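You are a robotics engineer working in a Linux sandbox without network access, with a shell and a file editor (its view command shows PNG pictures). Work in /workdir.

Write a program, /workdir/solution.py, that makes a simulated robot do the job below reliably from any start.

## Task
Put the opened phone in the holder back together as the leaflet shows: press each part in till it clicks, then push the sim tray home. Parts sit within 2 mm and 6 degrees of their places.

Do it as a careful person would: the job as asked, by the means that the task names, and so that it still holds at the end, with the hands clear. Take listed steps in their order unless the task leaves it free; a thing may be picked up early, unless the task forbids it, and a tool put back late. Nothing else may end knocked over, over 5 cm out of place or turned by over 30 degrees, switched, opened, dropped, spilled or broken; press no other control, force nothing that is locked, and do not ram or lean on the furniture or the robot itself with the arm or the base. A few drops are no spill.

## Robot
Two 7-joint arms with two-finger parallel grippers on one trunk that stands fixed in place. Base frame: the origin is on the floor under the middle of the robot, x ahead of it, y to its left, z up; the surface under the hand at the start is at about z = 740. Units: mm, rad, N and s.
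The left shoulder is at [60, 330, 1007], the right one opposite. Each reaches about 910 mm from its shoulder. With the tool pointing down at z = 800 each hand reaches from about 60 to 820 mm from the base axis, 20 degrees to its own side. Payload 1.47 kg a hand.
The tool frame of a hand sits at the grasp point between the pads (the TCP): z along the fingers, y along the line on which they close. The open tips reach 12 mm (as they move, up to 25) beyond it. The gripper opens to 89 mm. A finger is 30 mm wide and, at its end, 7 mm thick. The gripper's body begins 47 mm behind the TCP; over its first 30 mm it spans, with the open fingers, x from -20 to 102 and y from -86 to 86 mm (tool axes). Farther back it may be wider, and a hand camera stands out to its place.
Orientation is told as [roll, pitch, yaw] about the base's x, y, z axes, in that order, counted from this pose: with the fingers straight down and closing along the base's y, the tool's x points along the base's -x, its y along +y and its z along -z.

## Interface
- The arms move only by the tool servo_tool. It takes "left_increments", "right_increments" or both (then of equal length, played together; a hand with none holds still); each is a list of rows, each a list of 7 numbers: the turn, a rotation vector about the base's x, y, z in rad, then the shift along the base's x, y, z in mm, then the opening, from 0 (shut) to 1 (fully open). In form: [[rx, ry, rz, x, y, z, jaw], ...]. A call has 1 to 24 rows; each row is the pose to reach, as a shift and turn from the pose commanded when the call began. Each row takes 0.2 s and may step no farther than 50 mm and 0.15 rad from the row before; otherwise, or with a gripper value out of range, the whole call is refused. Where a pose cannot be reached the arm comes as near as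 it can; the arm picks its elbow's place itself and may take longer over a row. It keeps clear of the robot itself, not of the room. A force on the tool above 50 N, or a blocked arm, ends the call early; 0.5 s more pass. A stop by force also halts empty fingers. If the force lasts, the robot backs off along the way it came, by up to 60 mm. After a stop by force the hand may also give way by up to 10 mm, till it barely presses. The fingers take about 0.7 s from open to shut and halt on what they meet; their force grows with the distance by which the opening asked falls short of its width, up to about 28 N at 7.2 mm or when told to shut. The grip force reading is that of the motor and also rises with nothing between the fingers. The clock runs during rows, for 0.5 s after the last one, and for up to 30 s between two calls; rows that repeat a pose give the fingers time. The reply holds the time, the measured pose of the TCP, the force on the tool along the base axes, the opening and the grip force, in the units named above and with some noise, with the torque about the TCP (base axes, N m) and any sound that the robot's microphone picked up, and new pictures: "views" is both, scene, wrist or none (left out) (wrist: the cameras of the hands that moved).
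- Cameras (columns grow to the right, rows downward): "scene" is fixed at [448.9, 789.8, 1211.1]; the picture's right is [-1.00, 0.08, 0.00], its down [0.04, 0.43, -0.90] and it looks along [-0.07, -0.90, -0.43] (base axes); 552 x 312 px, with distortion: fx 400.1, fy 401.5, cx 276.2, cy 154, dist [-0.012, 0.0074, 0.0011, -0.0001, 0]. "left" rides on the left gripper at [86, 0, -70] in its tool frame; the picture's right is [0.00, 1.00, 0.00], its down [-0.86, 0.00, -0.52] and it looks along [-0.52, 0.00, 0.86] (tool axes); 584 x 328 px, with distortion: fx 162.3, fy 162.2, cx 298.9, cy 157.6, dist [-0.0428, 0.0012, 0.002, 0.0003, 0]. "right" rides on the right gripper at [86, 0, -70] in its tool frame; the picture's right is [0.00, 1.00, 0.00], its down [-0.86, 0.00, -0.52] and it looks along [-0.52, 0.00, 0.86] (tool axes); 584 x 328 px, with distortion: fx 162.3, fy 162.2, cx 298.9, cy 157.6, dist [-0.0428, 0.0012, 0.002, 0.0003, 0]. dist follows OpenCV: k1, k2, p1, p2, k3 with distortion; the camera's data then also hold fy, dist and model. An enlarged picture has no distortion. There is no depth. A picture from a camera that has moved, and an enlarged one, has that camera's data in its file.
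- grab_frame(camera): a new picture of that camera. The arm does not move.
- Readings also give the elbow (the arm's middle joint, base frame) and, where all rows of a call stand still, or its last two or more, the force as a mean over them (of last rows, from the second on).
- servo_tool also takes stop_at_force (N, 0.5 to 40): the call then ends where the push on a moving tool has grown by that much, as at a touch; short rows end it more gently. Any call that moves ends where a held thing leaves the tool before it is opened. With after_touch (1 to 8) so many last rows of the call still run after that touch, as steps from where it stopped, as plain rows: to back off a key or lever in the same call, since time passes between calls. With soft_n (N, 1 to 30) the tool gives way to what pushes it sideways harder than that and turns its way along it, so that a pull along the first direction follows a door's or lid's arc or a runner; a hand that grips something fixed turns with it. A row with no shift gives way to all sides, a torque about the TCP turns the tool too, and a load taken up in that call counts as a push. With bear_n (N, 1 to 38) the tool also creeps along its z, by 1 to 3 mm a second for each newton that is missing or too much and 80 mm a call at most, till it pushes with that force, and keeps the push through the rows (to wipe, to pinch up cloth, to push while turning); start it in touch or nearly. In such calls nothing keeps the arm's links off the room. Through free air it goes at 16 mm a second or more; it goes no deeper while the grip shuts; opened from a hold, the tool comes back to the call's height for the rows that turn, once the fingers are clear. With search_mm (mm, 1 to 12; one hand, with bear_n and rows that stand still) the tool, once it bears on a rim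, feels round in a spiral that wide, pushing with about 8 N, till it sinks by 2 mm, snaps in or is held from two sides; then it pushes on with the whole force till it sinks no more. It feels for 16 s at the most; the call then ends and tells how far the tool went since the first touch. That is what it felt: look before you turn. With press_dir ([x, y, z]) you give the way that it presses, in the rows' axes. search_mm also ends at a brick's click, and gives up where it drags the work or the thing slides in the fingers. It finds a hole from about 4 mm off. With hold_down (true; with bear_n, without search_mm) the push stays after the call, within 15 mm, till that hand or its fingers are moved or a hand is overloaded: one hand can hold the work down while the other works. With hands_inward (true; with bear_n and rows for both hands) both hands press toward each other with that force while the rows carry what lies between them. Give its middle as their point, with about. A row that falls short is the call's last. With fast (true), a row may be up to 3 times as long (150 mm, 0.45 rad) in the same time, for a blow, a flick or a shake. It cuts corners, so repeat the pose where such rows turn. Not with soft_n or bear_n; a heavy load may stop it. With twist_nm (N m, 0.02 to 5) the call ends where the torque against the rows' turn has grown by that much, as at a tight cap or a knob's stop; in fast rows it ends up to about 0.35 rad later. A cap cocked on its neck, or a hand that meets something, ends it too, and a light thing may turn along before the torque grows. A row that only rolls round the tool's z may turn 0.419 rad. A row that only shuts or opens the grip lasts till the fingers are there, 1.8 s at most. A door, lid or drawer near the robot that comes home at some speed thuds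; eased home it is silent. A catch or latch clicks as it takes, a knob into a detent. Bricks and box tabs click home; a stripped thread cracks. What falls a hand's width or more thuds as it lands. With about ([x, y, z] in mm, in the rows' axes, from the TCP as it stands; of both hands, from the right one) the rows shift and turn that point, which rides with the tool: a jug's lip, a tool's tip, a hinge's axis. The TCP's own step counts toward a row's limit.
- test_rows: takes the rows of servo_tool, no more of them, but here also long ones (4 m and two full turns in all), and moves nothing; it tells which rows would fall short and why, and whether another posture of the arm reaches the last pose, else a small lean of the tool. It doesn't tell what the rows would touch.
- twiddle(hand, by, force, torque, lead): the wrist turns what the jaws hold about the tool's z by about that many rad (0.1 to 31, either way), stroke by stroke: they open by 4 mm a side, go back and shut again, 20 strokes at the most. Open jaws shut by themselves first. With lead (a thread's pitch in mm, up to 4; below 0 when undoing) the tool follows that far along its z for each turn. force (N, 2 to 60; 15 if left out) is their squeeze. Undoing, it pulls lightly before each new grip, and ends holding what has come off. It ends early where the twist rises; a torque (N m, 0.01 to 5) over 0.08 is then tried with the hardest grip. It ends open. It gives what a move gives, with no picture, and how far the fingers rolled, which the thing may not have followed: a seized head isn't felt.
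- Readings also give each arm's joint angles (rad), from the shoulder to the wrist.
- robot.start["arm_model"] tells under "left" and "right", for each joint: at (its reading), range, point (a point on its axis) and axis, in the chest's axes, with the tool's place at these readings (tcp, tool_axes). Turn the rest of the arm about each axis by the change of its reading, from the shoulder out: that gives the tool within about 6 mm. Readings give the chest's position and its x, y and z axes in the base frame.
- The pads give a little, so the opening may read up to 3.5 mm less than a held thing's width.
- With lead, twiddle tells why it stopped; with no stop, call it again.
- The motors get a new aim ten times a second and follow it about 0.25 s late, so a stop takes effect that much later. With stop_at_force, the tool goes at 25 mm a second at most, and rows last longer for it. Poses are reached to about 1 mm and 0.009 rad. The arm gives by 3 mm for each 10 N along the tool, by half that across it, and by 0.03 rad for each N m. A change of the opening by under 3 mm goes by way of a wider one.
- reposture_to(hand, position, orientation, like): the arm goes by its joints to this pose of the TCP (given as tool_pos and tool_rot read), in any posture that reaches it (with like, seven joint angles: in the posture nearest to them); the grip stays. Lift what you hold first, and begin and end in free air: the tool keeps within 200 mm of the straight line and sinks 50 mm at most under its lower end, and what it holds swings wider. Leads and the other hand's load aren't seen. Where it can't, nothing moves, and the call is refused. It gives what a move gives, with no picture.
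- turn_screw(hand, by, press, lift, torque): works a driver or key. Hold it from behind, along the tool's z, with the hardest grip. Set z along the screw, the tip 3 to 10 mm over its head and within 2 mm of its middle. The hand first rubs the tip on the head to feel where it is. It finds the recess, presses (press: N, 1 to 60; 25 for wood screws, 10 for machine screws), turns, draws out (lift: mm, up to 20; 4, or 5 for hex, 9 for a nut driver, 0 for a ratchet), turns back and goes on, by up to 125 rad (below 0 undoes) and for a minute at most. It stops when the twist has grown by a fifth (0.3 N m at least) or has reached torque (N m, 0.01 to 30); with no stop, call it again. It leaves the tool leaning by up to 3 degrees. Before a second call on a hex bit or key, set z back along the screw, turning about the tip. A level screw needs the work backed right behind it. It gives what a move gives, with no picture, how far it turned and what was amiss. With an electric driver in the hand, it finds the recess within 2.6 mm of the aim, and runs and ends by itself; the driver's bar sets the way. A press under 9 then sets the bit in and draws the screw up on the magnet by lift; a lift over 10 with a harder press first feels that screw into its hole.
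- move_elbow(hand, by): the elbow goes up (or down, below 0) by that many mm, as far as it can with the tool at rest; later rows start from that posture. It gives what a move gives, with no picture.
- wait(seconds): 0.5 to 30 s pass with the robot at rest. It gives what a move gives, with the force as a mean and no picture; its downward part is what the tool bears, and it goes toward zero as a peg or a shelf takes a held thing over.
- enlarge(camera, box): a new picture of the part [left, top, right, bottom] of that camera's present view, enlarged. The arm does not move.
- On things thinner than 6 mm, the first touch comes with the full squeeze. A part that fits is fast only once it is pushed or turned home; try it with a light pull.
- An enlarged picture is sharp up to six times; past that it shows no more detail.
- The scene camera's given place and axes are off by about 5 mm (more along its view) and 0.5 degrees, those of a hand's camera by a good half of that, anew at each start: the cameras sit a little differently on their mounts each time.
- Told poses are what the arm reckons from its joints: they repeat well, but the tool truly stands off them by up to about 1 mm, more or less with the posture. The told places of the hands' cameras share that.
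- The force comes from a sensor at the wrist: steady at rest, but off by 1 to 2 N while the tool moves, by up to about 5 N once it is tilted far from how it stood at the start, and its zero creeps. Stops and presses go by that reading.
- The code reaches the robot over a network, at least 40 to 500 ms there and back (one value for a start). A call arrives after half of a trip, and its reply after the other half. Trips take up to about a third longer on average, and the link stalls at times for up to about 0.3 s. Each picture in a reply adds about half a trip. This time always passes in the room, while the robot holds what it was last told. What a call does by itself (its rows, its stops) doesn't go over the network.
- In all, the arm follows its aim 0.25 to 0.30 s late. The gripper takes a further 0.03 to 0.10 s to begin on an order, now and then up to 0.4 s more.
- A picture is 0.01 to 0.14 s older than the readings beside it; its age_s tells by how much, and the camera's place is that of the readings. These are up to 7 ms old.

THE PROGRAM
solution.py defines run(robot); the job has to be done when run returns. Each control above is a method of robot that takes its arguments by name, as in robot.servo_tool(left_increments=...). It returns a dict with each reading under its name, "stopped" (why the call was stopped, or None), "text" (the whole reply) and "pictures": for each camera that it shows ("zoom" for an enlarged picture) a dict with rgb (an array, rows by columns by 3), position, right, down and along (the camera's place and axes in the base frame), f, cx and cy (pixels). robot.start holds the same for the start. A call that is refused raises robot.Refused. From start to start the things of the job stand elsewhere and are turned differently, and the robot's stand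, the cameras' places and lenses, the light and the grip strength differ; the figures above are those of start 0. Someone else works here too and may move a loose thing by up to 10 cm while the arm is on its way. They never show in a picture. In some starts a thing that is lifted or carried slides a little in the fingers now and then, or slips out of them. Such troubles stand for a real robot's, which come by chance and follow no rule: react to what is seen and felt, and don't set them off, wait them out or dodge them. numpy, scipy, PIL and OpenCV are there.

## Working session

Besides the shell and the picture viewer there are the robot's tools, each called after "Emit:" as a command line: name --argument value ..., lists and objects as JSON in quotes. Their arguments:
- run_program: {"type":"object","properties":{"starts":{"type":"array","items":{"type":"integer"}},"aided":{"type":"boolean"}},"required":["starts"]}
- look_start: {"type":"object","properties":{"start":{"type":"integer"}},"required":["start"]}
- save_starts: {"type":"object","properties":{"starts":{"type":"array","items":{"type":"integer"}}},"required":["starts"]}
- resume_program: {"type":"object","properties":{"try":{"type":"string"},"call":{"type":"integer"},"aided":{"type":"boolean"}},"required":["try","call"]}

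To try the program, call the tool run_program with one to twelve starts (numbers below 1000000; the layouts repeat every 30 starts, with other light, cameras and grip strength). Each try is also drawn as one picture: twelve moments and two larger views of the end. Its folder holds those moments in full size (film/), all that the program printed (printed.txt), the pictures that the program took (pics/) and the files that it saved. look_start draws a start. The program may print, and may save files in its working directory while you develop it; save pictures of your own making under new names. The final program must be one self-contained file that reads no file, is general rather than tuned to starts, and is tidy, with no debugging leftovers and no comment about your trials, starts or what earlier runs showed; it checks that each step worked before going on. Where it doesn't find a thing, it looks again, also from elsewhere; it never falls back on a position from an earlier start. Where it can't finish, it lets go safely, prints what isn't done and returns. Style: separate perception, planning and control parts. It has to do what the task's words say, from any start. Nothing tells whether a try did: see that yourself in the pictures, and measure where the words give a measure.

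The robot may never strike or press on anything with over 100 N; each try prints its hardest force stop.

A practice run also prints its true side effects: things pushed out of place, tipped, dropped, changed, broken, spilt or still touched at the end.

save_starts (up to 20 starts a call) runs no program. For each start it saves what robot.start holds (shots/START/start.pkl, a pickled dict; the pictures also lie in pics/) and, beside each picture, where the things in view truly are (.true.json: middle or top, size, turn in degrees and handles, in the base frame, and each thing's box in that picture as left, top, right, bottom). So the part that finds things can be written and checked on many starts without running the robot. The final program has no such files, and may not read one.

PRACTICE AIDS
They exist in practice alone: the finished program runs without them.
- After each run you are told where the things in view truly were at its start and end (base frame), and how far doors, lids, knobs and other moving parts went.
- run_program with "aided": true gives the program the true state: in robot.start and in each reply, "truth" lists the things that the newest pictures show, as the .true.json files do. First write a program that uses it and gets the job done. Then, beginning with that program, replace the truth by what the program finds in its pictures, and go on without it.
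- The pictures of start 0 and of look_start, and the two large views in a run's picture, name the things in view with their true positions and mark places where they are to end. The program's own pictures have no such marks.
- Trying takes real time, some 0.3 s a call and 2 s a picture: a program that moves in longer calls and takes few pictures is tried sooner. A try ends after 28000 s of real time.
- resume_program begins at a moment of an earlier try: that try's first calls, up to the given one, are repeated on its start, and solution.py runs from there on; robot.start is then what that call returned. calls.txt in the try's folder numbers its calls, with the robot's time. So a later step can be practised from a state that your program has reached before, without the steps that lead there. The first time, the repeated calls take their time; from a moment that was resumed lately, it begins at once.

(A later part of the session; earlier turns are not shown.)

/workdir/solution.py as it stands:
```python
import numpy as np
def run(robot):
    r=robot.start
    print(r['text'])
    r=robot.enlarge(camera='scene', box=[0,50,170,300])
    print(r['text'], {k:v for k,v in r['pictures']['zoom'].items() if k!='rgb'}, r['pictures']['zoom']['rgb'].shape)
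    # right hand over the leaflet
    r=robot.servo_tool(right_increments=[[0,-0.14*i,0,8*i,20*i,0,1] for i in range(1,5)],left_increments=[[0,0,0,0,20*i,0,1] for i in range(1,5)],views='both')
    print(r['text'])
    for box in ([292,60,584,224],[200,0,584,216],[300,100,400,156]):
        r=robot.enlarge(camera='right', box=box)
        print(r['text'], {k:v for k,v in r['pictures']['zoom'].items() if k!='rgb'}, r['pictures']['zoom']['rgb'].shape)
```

Emit:
run_program --starts '[0]' --aided true

```text
start 0: the program ran to its end; ended at 3 s after 5 calls; force stops 0; side effects: none; picture: runs/003_start0/film.png
truly, at the start (base frame, mm): loaded sim tray middle [342.0, -291.0, 755.0], turned -69.0 degrees; green main board middle [481.0, 265.0, 755.0], turned -80.0 degrees; large silver camera middle [493.0, 196.0, 757.0], turned -80.0 degrees; small gold camera middle [503.0, 142.0, 756.0], turned -80.0 degrees; black earpiece middle [444.0, 131.0, 756.0], turned -80.0 degrees; blue charging board middle [363.0, 244.0, 756.0], turned -80.0 degrees; grey loudspeaker middle [375.0, 175.0, 756.0], turned -80.0 degrees; silver phone battery middle [480.0, -243.0, 756.0], turned -69.0 degrees; orange ribbon link middle [425.0, 235.0, 754.0], turned 10.0 degrees; black board shield middle [398.0, -274.0, 755.0], turned -69.0 degrees; teal back cover middle [468.0, -376.0, 759.0], turned -69.0 degrees; blue small parts mat middle [431.0, 200.0, 747.0], turned -80.0 degrees; opened teal phone middle [460.0, -50.0, 772.0], turned -90.0 degrees; blue large parts mat middle [450.0, -327.0, 750.0], turned -69.0 degrees; phone leaflet middle [788.0, 53.0, 873.0], turned -99.0 degrees
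truly, at the end (base frame, mm): loaded sim tray middle [342.0, -291.0, 755.0], turned -69.0 degrees; green main board middle [481.0, 265.0, 755.0], turned -80.0 degrees; large silver camera middle [493.0, 196.0, 757.0], turned -80.0 degrees; small gold camera middle [503.0, 142.0, 756.0], turned -80.0 degrees; black earpiece middle [444.0, 131.0, 756.0], turned -80.0 degrees; blue charging board middle [363.0, 244.0, 756.0], turned -80.0 degrees; grey loudspeaker middle [375.0, 175.0, 756.0], turned -80.0 degrees; silver phone battery middle [480.0, -243.0, 756.0], turned -69.0 degrees; orange ribbon link middle [425.0, 235.0, 754.0], turned 10.0 degrees; black board shield middle [398.0, -274.0, 755.0], turned -69.0 degrees; teal back cover middle [468.0, -376.0, 759.0], turned -69.0 degrees; opened teal phone middle [460.0, -50.0, 772.0], turned -90.0 degrees; blue small parts mat middle [431.0, 200.0, 747.0], turned -80.0 degrees; blue large parts mat middle [450.0, -327.0, 750.0], turned -69.0 degrees; phone leaflet middle [788.0, 53.0, 873.0], turned -99.0 degrees
5, -0.386, -0.967, 2.136, -0.333, 1.25, -2.588]
left_elbow: [85.9, 420.1, 1290.1]
right_tool_pos: [436.2, -155.8, 1037.7]
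right_tool_rot: [-0.002, 0.0, 0.002]
right_wrist_force: [0.0, 0.0, 0.0]
right_moment: [0.0, 0.0, 0.0]
right_finger_gap: 88.8
right_grip_force: 0.0
right_joint angles: [1.449, -0.365, -0.871, 2.059, -0.286, 1.333, -2.461]
right_elbow: [90.9, -407.0, 1292.8]
chest position: [0.1, -0.0, 1006.9]
chest axes: [[1.0, 0.0004, 0.0], [-0.0004, 1.0, 0.0], [0.0, 0.0, 1.0]]
1.26 times; it has an f, cx and cy of its own {'position': array([ 448.9,  789.8, 1211.1]), 'right': array([-0.9967,  0.0808,  0.    ]), 'down': array([ 0.035 ,  0.4323, -0.9011]), 'along': array([-0.0728, -0.8981, -0.4337]), 'f': 503.1, 'cx': 350.9, 'cy': 131.2, 'age_s': 0.108} (315, 552, 3)
clock: 1.8
left_tool_pos: [460.3, 298.4, 1004.5]
left_tool_rot: [-0.002, 0.0, 0.0]
left_wrist_force: [0.0, -0.1, 0.1]
left_moment: [0.02, -0.01, 0.0]
left_finger_gap: 88.8
left_grip_force: 0.1
left_joint angles: [1.244, -0.506, -0.983, 2.173, -0.433, 1.293, -2.691]
left_elbow: [64.1, 455.1, 1277.1]
right_tool_pos: [468.6, -76.7, 1036.9]
right_tool_rot: [-0.002, -0.555, 0.003]
right_wrist_force: [-0.3, 0.0, 0.1]
right_moment: [-0.01, -0.02, 0.0]
right_finger_gap: 88.8
right_grip_force: 0.1
right_joint angles: [1.325, -0.349, -0.586, 2.283, -0.763, 0.855, -1.988]
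right_elbow: [74.2, -394.9, 1297.0]
left joints allow a turn about the tool's z of: [0.873, -6.109]
right joints allow a turn about the tool's z of: [5.236, -1.222]
chest position: [0.1, -0.1, 1006.9]
chest axes: [[1.0, 0.0, 0.0], [0.0, 1.0, 0.0001], [0.0, -0.0001, 1.0]]
1.62 times; it has an f, cx and cy of its own {'position': array([ 358.1,  -77.3, 1051.5]), 'right': array([-3.6e-03,  1.0e+00, -4.0e-04]), 'down': array([0.4528, 0.002 , 0.8916]), 'along': array([ 0.8916,  0.003 , -0.4528]), 'f': 262.2, 'cx': 11.3, 'cy': 200.1, 'age_s': 0.038} (327, 584, 3)
1.16 times; it has an f, cx and cy of its own {'position': array([ 358.1,  -77.4, 1051.5]), 'right': array([-3.6e-03,  1.0e+00, -2.0e-04]), 'down': array([0.4528, 0.0018, 0.8916]), 'along': array([ 0.8916,  0.0031, -0.4528]), 'f': 188.4, 'cx': 133.1, 'cy': 247.5, 'age_s': 0.041} (327, 584, 3)
5.68 times; it has an f, cx and cy of its own {'position': array([ 358.1,  -77.4, 1051.5]), 'right': array([-3.6e-03,  1.0e+00, -2.0e-04]), 'down': array([0.4528, 0.0018, 0.8916]), 'along': array([ 0.8916,  0.003 , -0.4528]), 'f': 922.6, 'cx': -5.4, 'cy': 336.5, 'age_s': 0.044} (327, 584, 3)
```

```bash
cd /workdir; ls -R runs | head -60; cat runs/003_start0/calls.txt
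```

```text
runs:
003_start0

runs/003_start0:
calls.txt
film
film.png
pics
printed.txt
solution.py

runs/003_start0/film:
00_0s.png
01_0s.png
02_0s.png
03_2s.png
04_2s.png
05_2s.png
06_2s.png
07_2s.png
08_2s.png
09_3s.png
10_3s.png
11_3s.png

runs/003_start0/pics:
000_left.json
000_left.png
000_right.json
000_right.png
000_scene.json
000_scene.png
001_zoom.json
001_zoom.png
002_left.json
002_left.png
002_right.json
002_right.png
002_scene.json
002_scene.png
003_zoom.json
003_zoom.png
004_zoom.json
004_zoom.png
005_zoom.json
005_zoom.png
1 0.1 s enlarge
2 1.8 s servo_tool
3 2.2 s enlarge
4 2.5 s enlarge
5 2.8 s enlarge
```

View /workdir/runs/003_start0/pics/002_right.png

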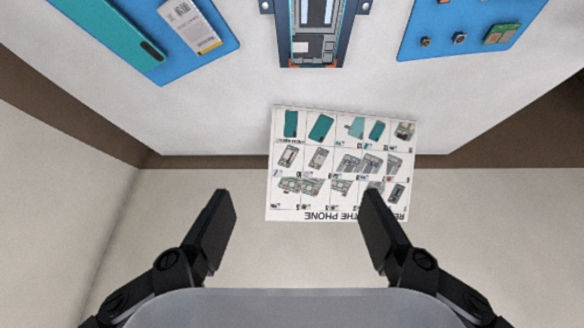

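View /workdir/runs/003_start0/film.png

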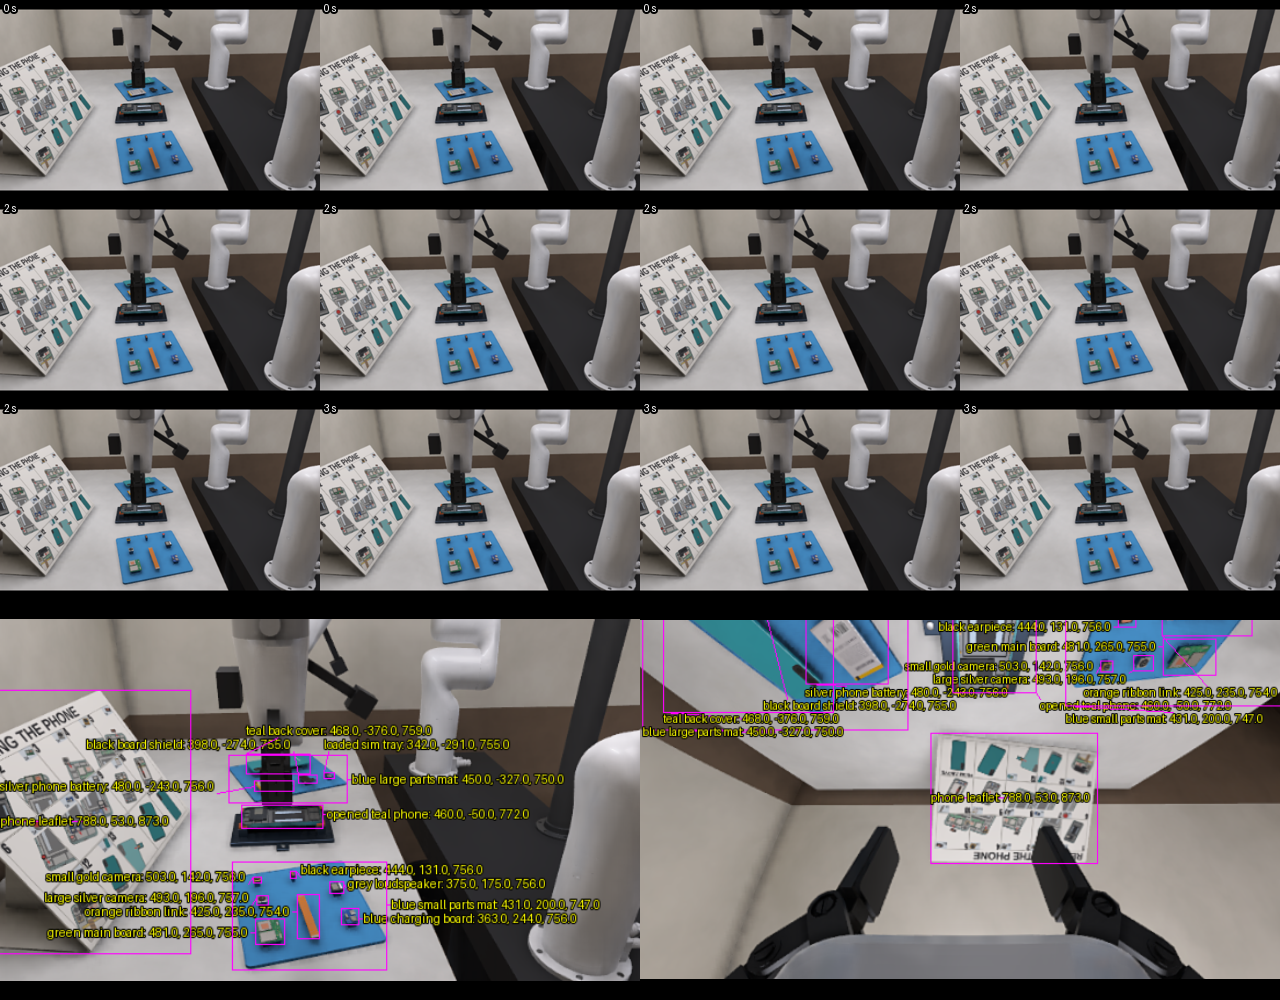

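View /workdir/runs/003_start0/pics/005_zoom.png

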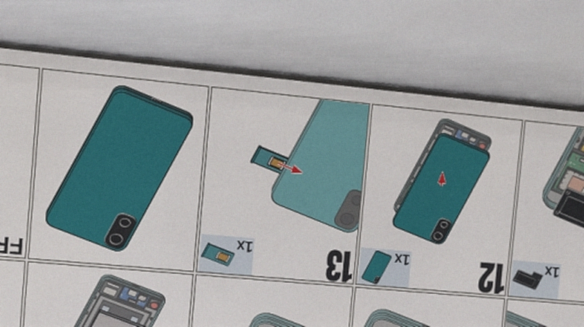

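```bash
cd /workdir; cat > lib0.py <<'E'
import numpy as np, cv2, pickle
from scipy.spatial.transform import Rotation as Rot
R0=np.diag([-1.,1.,-1.])
def rpy(r,p,y): return Rot.from_euler('xyz',[r,p,y]).as_matrix()@R0
class Arm:
    def __init__(s,robot,side):
        s.robot=robot; s.side=side; r=robot.start
        s.p=np.array(r[side+'_tool_pos'],float); s.R=rpy(*r[side+'_tool_rot']); s.jaw=1.0; s.r=r
    def go(s,p=None,R=None,jaw=None,step=40,hold=0,**kw):
        p=s.p.copy() if p is None else np.array(p,float); R=s.R if R is None else R; jaw=s.jaw if jaw is None else jaw
        while True:
            d=p-s.p; w=Rot.from_matrix(R@s.R.T).as_rotvec()
            n=max(1,int(np.ceil(max(np.linalg.norm(d)/step,np.linalg.norm(w)/0.14))))
            m=min(n,24-hold)
            rows=[[*(w*i/n),*(d*i/n),jaw] for i in range(1,m+1)]
            rows+= [rows[-1]]*hold
            s.r=s.robot.servo_tool(**{s.side+'_increments':[[float(x) for x in r] for r in rows]},**kw)
            s.p=s.p+d*m/n; s.R=Rot.from_rotvec(w*m/n).as_matrix()@s.R; s.jaw=jaw
            if m==n or s.r['stopped']: return s.r
def proj(pic,P):
    d=np.asarray(P,float)-pic['position']; z=d@pic['along']
    x=d@pic['right']/z; y=d@pic['down']/z
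    if 'dist' in pic:
        k1,k2,p1,p2,k3=pic['dist']; r2=x*x+y*y; k=1+k1*r2+k2*r2*r2+k3*r2**3
        x,y=x*k+2*p1*x*y+p2*(r2+2*x*x), y*k+p1*(r2+2*y*y)+2*p2*x*y
    return np.stack([pic['f']*x+pic['cx'],pic.get('fy',pic['f'])*y+pic['cy']],-1)
def zoom_at(robot,cam,pic,P,k=6):
    u,v=proj(pic,P); w,h=584/k/2,328/k/2
    u=np.clip(u,w,584-w); v=np.clip(v,h,328-h)
    return robot.enlarge(camera=cam,box=[float(u-w),float(v-h),float(u+w),float(v+h)])['pictures']['zoom']
def camtool(C,yaw=0,pitch=0):
    R=rpy(0,pitch,yaw); return np.array(C)-R@np.array([86,0,-70.]),R
E
cat lib0.py > solution.py; cat >> solution.py <<'E'
def run(robot):
    L=Arm(robot,'left'); Rr=Arm(robot,'right')
    Rr.go([400,-330,1000])
    p,R=camtool([570,90,1080],yaw=np.radians(-9),pitch=-0.6)
    r=L.go(p,R,views='wrist'); pic=r['pictures']['left']
    c=np.array([788,53,873.]); a=np.radians(-9)
    ex=np.array([np.sin(a),-np.cos(a),0]); ey=np.array([np.cos(a)*0.59,np.sin(a)*0.59,0.81])
    for j in (70,-20,-110):
        for i in (-168,-84,0,84,168):
            zoom_at(robot,'left',pic,c+ex*i+ey*j,k=5)
E
```

```text
(no output)
```

Emit:
run_program --starts '[0]' --aided true

```text
start 0: the program ran to its end; ended at 8 s after 17 calls; force stops 0; side effects: none; picture: runs/004_start0/film.png
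truly, at the start (base frame, mm): loaded sim tray middle [342.0, -291.0, 755.0], turned -69.0 degrees; green main board middle [481.0, 265.0, 755.0], turned -80.0 degrees; large silver camera middle [493.0, 196.0, 757.0], turned -80.0 degrees; small gold camera middle [503.0, 142.0, 756.0], turned -80.0 degrees; black earpiece middle [444.0, 131.0, 756.0], turned -80.0 degrees; blue charging board middle [363.0, 244.0, 756.0], turned -80.0 degrees; grey loudspeaker middle [375.0, 175.0, 756.0], turned -80.0 degrees; silver phone battery middle [480.0, -243.0, 756.0], turned -69.0 degrees; orange ribbon link middle [425.0, 235.0, 754.0], turned 10.0 degrees; black board shield middle [398.0, -274.0, 755.0], turned -69.0 degrees; teal back cover middle [468.0, -376.0, 759.0], turned -69.0 degrees; blue small parts mat middle [431.0, 200.0, 747.0], turned -80.0 degrees; opened teal phone middle [460.0, -50.0, 772.0], turned -90.0 degrees; blue large parts mat middle [450.0, -327.0, 750.0], turned -69.0 degrees; phone leaflet middle [788.0, 53.0, 873.0], turned -99.0 degrees
truly, at the end (base frame, mm): loaded sim tray middle [342.0, -291.0, 755.0], turned -69.0 degrees; green main board middle [481.0, 265.0, 755.0], turned -80.0 degrees; large silver camera middle [493.0, 196.0, 757.0], turned -80.0 degrees; small gold camera middle [503.0, 142.0, 756.0], turned -80.0 degrees; black earpiece middle [444.0, 131.0, 756.0], turned -80.0 degrees; blue charging board middle [363.0, 244.0, 756.0], turned -80.0 degrees; grey loudspeaker middle [375.0, 175.0, 756.0], turned -80.0 degrees; silver phone battery middle [480.0, -243.0, 756.0], turned -69.0 degrees; orange ribbon link middle [425.0, 235.0, 754.0], turned 10.0 degrees; black board shield middle [398.0, -274.0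, 755.0], turned -69.0 degrees; teal back cover middle [468.0, -376.0, 759.0], turned -69.0 degrees; blue large parts mat middle [450.0, -327.0, 750.0], turned -69.0 degrees; phone leaflet middle [788.0, 53.0, 873.0], turned -99.0 degrees; opened teal phone middle [460.0, -50.0, 772.0], turned -90.0 degrees; blue small parts mat middle [431.0, 200.0, 747.0], turned -80.0 degrees
```

```bash
cd /workdir; ls runs/004_start0/pics | grep png | tr '\n' ' '; cat > mont.py <<'E'
import sys,cv2,numpy as np
def mont(files,cols,out,rot=False,scale=1):
    ims=[cv2.imread(f) if isinstance(f,str) else f for f in files]
    h=max(i.shape[0] for i in ims); w=max(i.shape[1] for i in ims)
    ims=[cv2.copyMakeBorder(i[::-1,::-1] if rot else i,0,h-i.shape[0]+2,0,w-i.shape[1]+2,cv2.BORDER_CONSTANT) for i in ims]
    while len(ims)%cols: ims.append(ims[0]*0)
    m=np.vstack([np.hstack(ims[i:i+cols]) for i in range(0,len(ims),cols)])
    if scale!=1: m=cv2.resize(m,None,fx=scale,fy=scale,interpolation=cv2.INTER_CUBIC if scale>1 else cv2.INTER_AREA)
    cv2.imwrite(out,m)
if __name__=='__main__':
    mont(sys.argv[5:],int(sys.argv[2]),sys.argv[1],sys.argv[3]=='r',float(sys.argv[4]))
E
Z=$(ls runs/004_start0/pics/*zoom.png); python3 mont.py pics/a.png 3 r 1 $Z
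```

```text
000_left.png 000_right.png 000_scene.png 002_left.png 003_zoom.png 004_zoom.png 005_zoom.png 006_zoom.png 007_zoom.png 009_zoom.png 010_zoom.png 011_zoom.png 012_zoom.png 013_zoom.png 014_zoom.png 015_zoom.png 016_zoom.png 017_zoom.png 018_zoom.png 
```

View /workdir/pics/a.png

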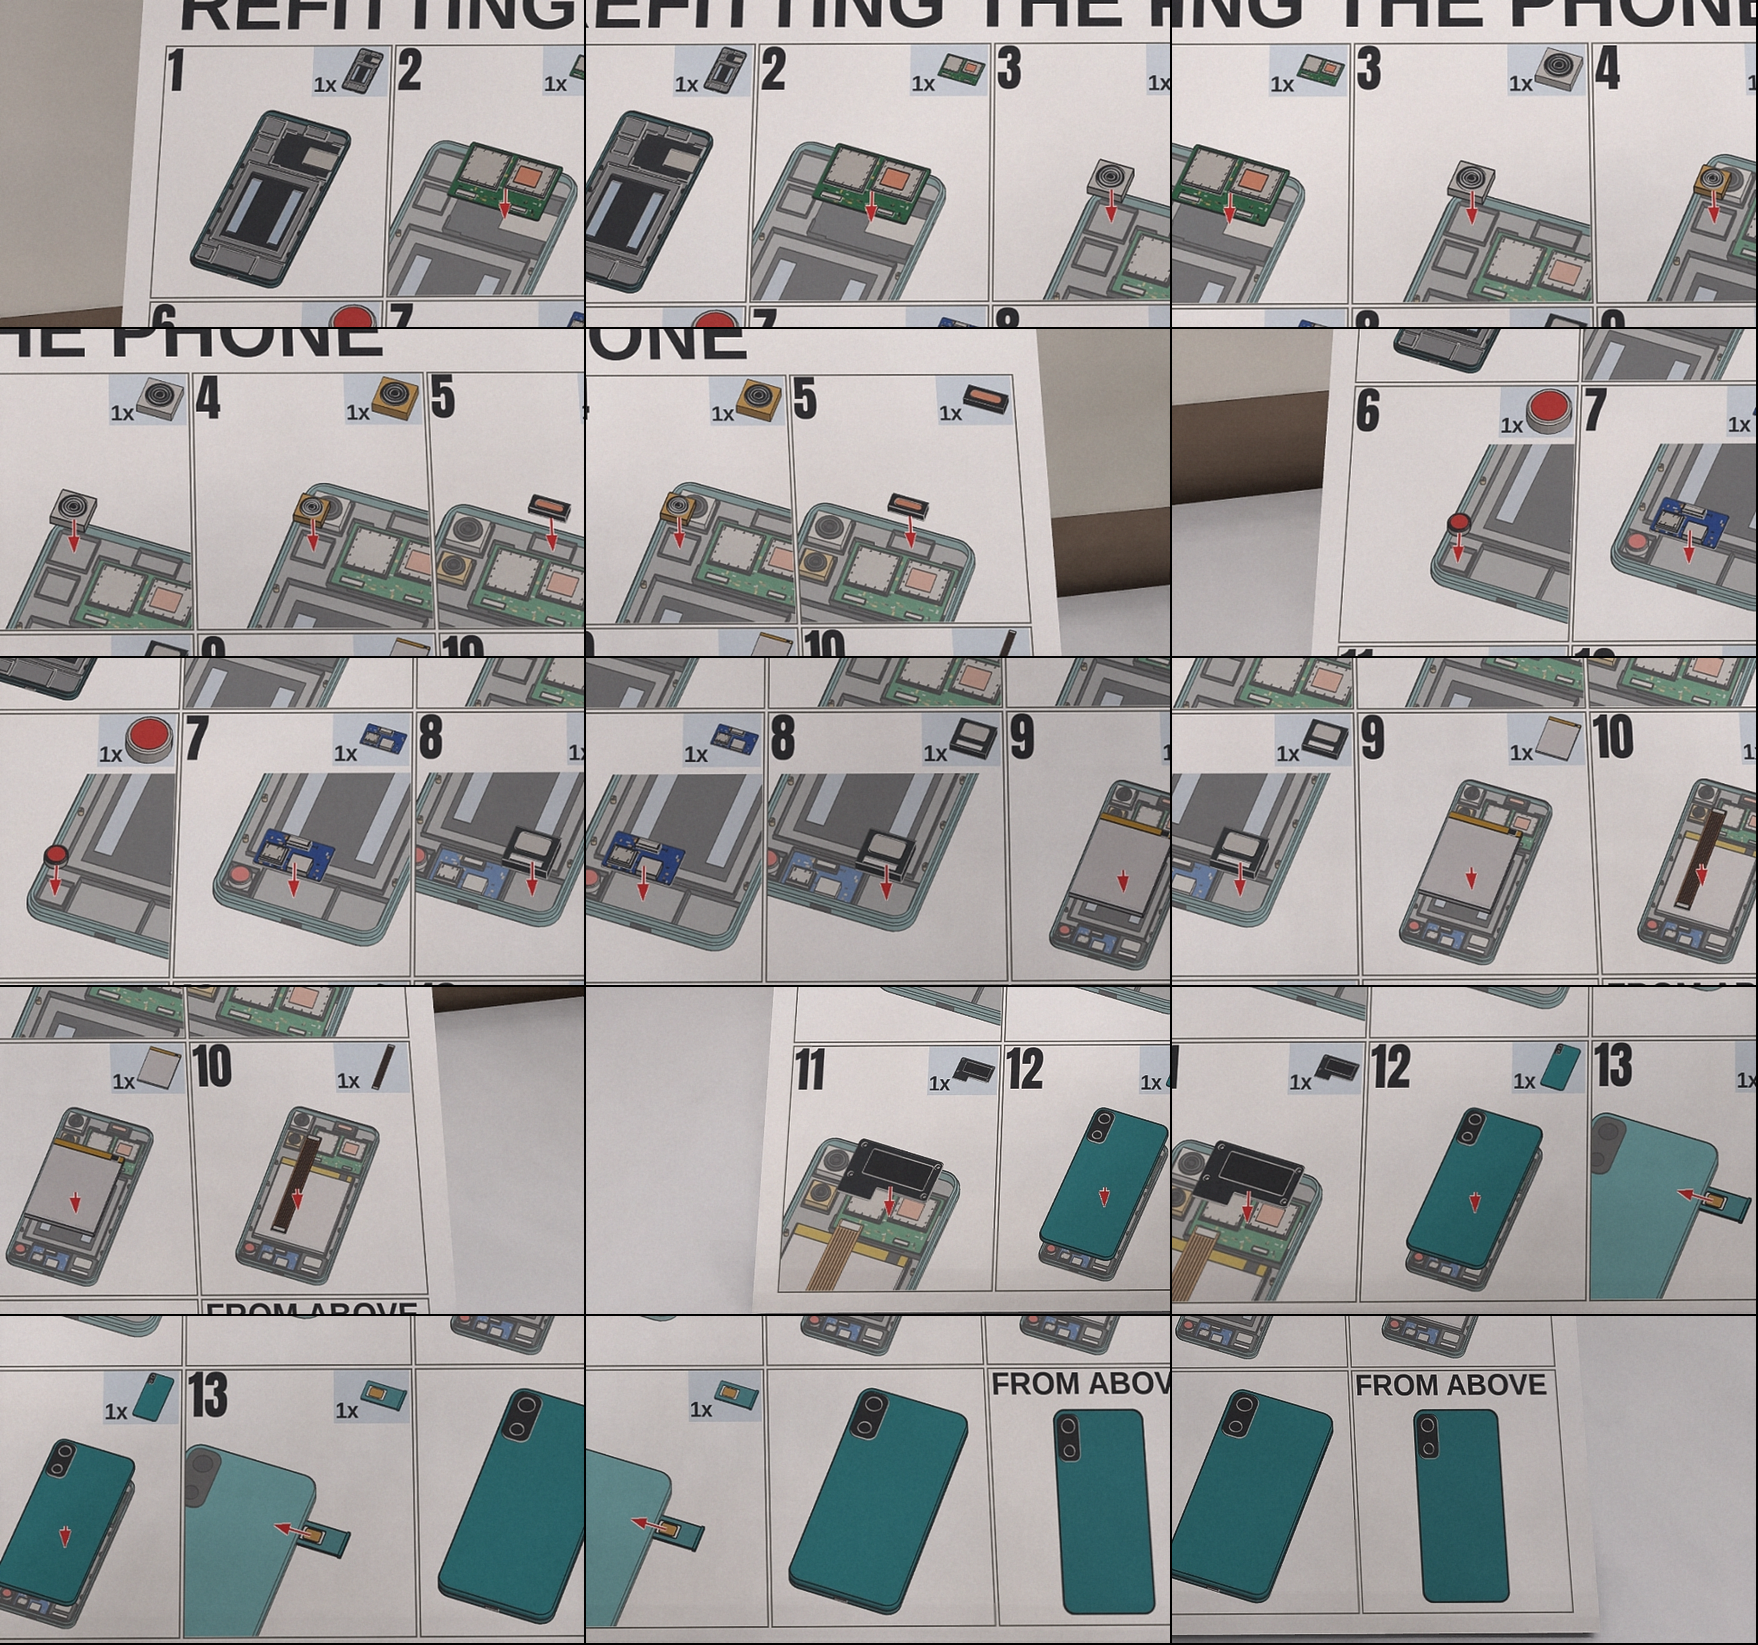

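```bash
cd /workdir; cat lib0.py > solution.py; cat >> solution.py <<'E'
def run(robot):
    T={t['name']:t for t in robot.start['truth']['things']} if isinstance(robot.start['truth'],dict) else {t['name']:t for t in robot.start['truth']}
    print(type(robot.start['truth']), T['loaded sim tray'])
    L=Arm(robot,'left'); Rr=Arm(robot,'right')
    Rr.go([400,-380,1000])
    S={}
    ph=np.array([460,-50,775.])
    pit=0.5441
    for i,dx in enumerate((-50,0,50)):
        p,R=camtool(ph+[dx,0,160],0,pit); r=L.go(p,R,views='wrist',hold=2); pic=r['pictures']['left']
        S[f'ph{i}']=pic
        S[f'phz{i}']=zoom_at(robot,'left',pic,ph+[dx,0,0],k=5)
        S[f'phz{i}a']=zoom_at(robot,'left',pic,ph+[dx+28,0,0],k=5)
        S[f'phz{i}b']=zoom_at(robot,'left',pic,ph+[dx-28,0,0],k=5)
    P={n:np.array(t['centre']) for n,t in T.items()}
    P['motor']=np.array([385,121,756.])
    for n in ['green main board','large silver camera','small gold camera','black earpiece','motor','grey loudspeaker','blue charging board','orange ribbon link']:
        c=P[n]
        p,R=camtool(c+[0,0,160],np.radians(10),pit); r=L.go(p,R,views='wrist',hold=2); pic=r['pictures']['left']
        S[n]=zoom_at(robot,'left',pic,c,k=6 if 'ribbon' not in n else 4.5)
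    for n in ['green main board','large silver camera','small gold camera','black earpiece','motor','grey loudspeaker','blue charging board','orange ribbon link']:
        c=P[n]
        p,R=camtool(c+[-130,-23,100],np.radians(10),0); r=L.go(p,R,views='wrist',hold=2); pic=r['pictures']['left']
        S[n+'_o']=zoom_at(robot,'left',pic,c,k=6 if 'ribbon' not in n else 4.5)
    L.go([400,300,1000],rpy(0,0,0))
    yaw=np.radians(21)
    for n,k in [('silver phone battery',3),('black board shield',6),('loaded sim tray',6),('teal back cover',1.6)]:
        c=P[n]
        p,R=camtool(c+[0,0,160],yaw,pit); r=Rr.go(p,R,views='wrist',hold=2); pic=r['pictures']['right']
        S[n]=zoom_at(robot,'right',pic,c,k=k)
    for n,k in [('silver phone battery',4),('black board shield',6),('loaded sim tray',6),('teal back cover',2.5)]:
        c=P[n]
        p,R=camtool(c+[-140,-50,110],yaw,0); r=Rr.go(p,R,views='wrist',hold=2); pic=r['pictures']['right']
        S[n+'_o']=zoom_at(robot,'right',pic,c,k=k)
    p,R=camtool(ph+[20,-180,90],np.pi/2,0); r=Rr.go(p,R,views='wrist',hold=2); pic=r['pictures']['right']
    print(r['text'])
    S['side']=pic
    for i,dx in enumerate((-55,0,55)): S[f'side{i}']=zoom_at(robot,'right',pic,ph+[dx,-37,-10],k=6)
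    pickle.dump(S,open('look1.pkl','wb'))
E
```

```text
(no output)
```

Emit:
run_program --starts '[0]' --aided true

```text
start 0: the program ran to its end; ended at 66 s after 66 calls; force stops 0; side effects: none; picture: runs/005_start0/film.png
truly, at the start (base frame, mm): loaded sim tray middle [342.0, -291.0, 755.0], turned -69.0 degrees; green main board middle [481.0, 265.0, 755.0], turned -80.0 degrees; large silver camera middle [493.0, 196.0, 757.0], turned -80.0 degrees; small gold camera middle [503.0, 142.0, 756.0], turned -80.0 degrees; black earpiece middle [444.0, 131.0, 756.0], turned -80.0 degrees; blue charging board middle [363.0, 244.0, 756.0], turned -80.0 degrees; grey loudspeaker middle [375.0, 175.0, 756.0], turned -80.0 degrees; silver phone battery middle [480.0, -243.0, 756.0], turned -69.0 degrees; orange ribbon link middle [425.0, 235.0, 754.0], turned 10.0 degrees; black board shield middle [398.0, -274.0, 755.0], turned -69.0 degrees; teal back cover middle [468.0, -376.0, 759.0], turned -69.0 degrees; blue small parts mat middle [431.0, 200.0, 747.0], turned -80.0 degrees; opened teal phone middle [460.0, -50.0, 772.0], turned -90.0 degrees; blue large parts mat middle [450.0, -327.0, 750.0], turned -69.0 degrees; phone leaflet middle [788.0, 53.0, 873.0], turned -99.0 degrees
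truly, at the end (base frame, mm): loaded sim tray middle [342.0, -291.0, 755.0], turned -69.0 degrees; green main board middle [481.0, 265.0, 755.0], turned -80.0 degrees; large silver camera middle [493.0, 196.0, 757.0], turned -80.0 degrees; small gold camera middle [503.0, 142.0, 756.0], turned -80.0 degrees; black earpiece middle [444.0, 131.0, 756.0], turned -80.0 degrees; round vibration motor middle [385.0, 121.0, 756.0], turned -80.0 degrees; blue charging board middle [363.0, 244.0, 756.0], turned -80.0 degrees; grey loudspeaker middle [375.0, 175.0, 756.0], turned -80.0 degrees; silver phone battery middle [480.0, -243.0, 756.0], turned -69.0 degrees; orange ribbon link middle [425.0, 235.0, 754.0], turned 10.0 degrees; black board shield middle [398.0, -274.0, 755.0], turned -69.0 degrees; teal back cover middle [468.0, -376.0, 759.0], turned -69.0 degrees; blue large parts mat middle [450.0, -327.0, 750.0], turned -69.0 degrees; opened teal phone middle [460.0, -50.0, 772.0], turned -90.0 degrees; blue small parts mat middle [431.0, 200.0, 747.0], turned -80.0 degrees
<class 'list'> {'name': 'loaded sim tray', 'centre': [342.0, -291.0, 755.0], 'size': [27.0, 15.0, 1.0], 'yaw': -69.0, 'tilt': 0, 'foot_top_z': [754.0, 755.0]}
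clock: 64.7
left_tool_pos: [388.6, 301.0, 999.8]
left_tool_rot: [0.002, -0.002, 0.0]
left_wrist_force: [0.1, 0.3, -0.1]
left_moment: [-0.04, 0.01, 0.0]
left_finger_gap: 88.8
left_grip_force: 0.1
left_joint angles: [0.546, -0.546, -0.38, 2.412, -0.208, 1.248, -2.859]
left_elbow: [-24.1, 404.1, 1283.0]
right_tool_pos: [448.6, -250.2, 795.8]
right_tool_rot: [-0.002, 0.002, 1.049]
right_wrist_force: [-0.2, 0.1, 0.2]
right_moment: [-0.01, -0.02, 0.0]
right_finger_gap: 88.8
right_grip_force: 0.1
right_joint angles: [1.887, -1.621, -1.452, 2.382, -1.52, 1.691, -3.061]
right_elbow: [201.0, -592.0, 998.8]
right hand out of reach, approached as far as the arm can: row 6 (row 6: joint 7 at its end (1 is at the shoulder); short by 24.0 mm and 0.122 rad)
right joints allow a turn about the tool's z of: [6.109, 0.0]
chest position: [0.1, -0.0, 1006.9]
chest axes: [[1.0, 0.0001, 0.0], [-0.0001, 1.0, 0.0], [0.0, 0.0, 1.0]]
```

```bash
cd /workdir; ls runs/005_start0; python3 - <<'E'
import pickle,cv2,numpy as np
from mont import mont
S=pickle.load(open('runs/005_start0/look1.pkl','rb'))
g=lambda n:S[n]['rgb'][::-1,::-1,::-1].copy()
mont([g(n) for n in ['phz2a','phz2','phz2b','phz1','phz0a','phz0','phz0b','ph1']],2,'pics/a.png',scale=1.4)
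N=['green main board','large silver camera','small gold camera','black earpiece','motor','grey loudspeaker','blue charging board','orange ribbon link','silver phone battery','black board shield','loaded sim tray','teal back cover']
mont([g(n) for n in N],3,'pics/b.png')
mont([g(n+'_o') for n in N]+[g(f'side{i}') for i in range(3)],3,'pics/c.png')
E
```

```text
calls.txt
film
film.png
look1.pkl
pics
printed.txt
solution.py
```

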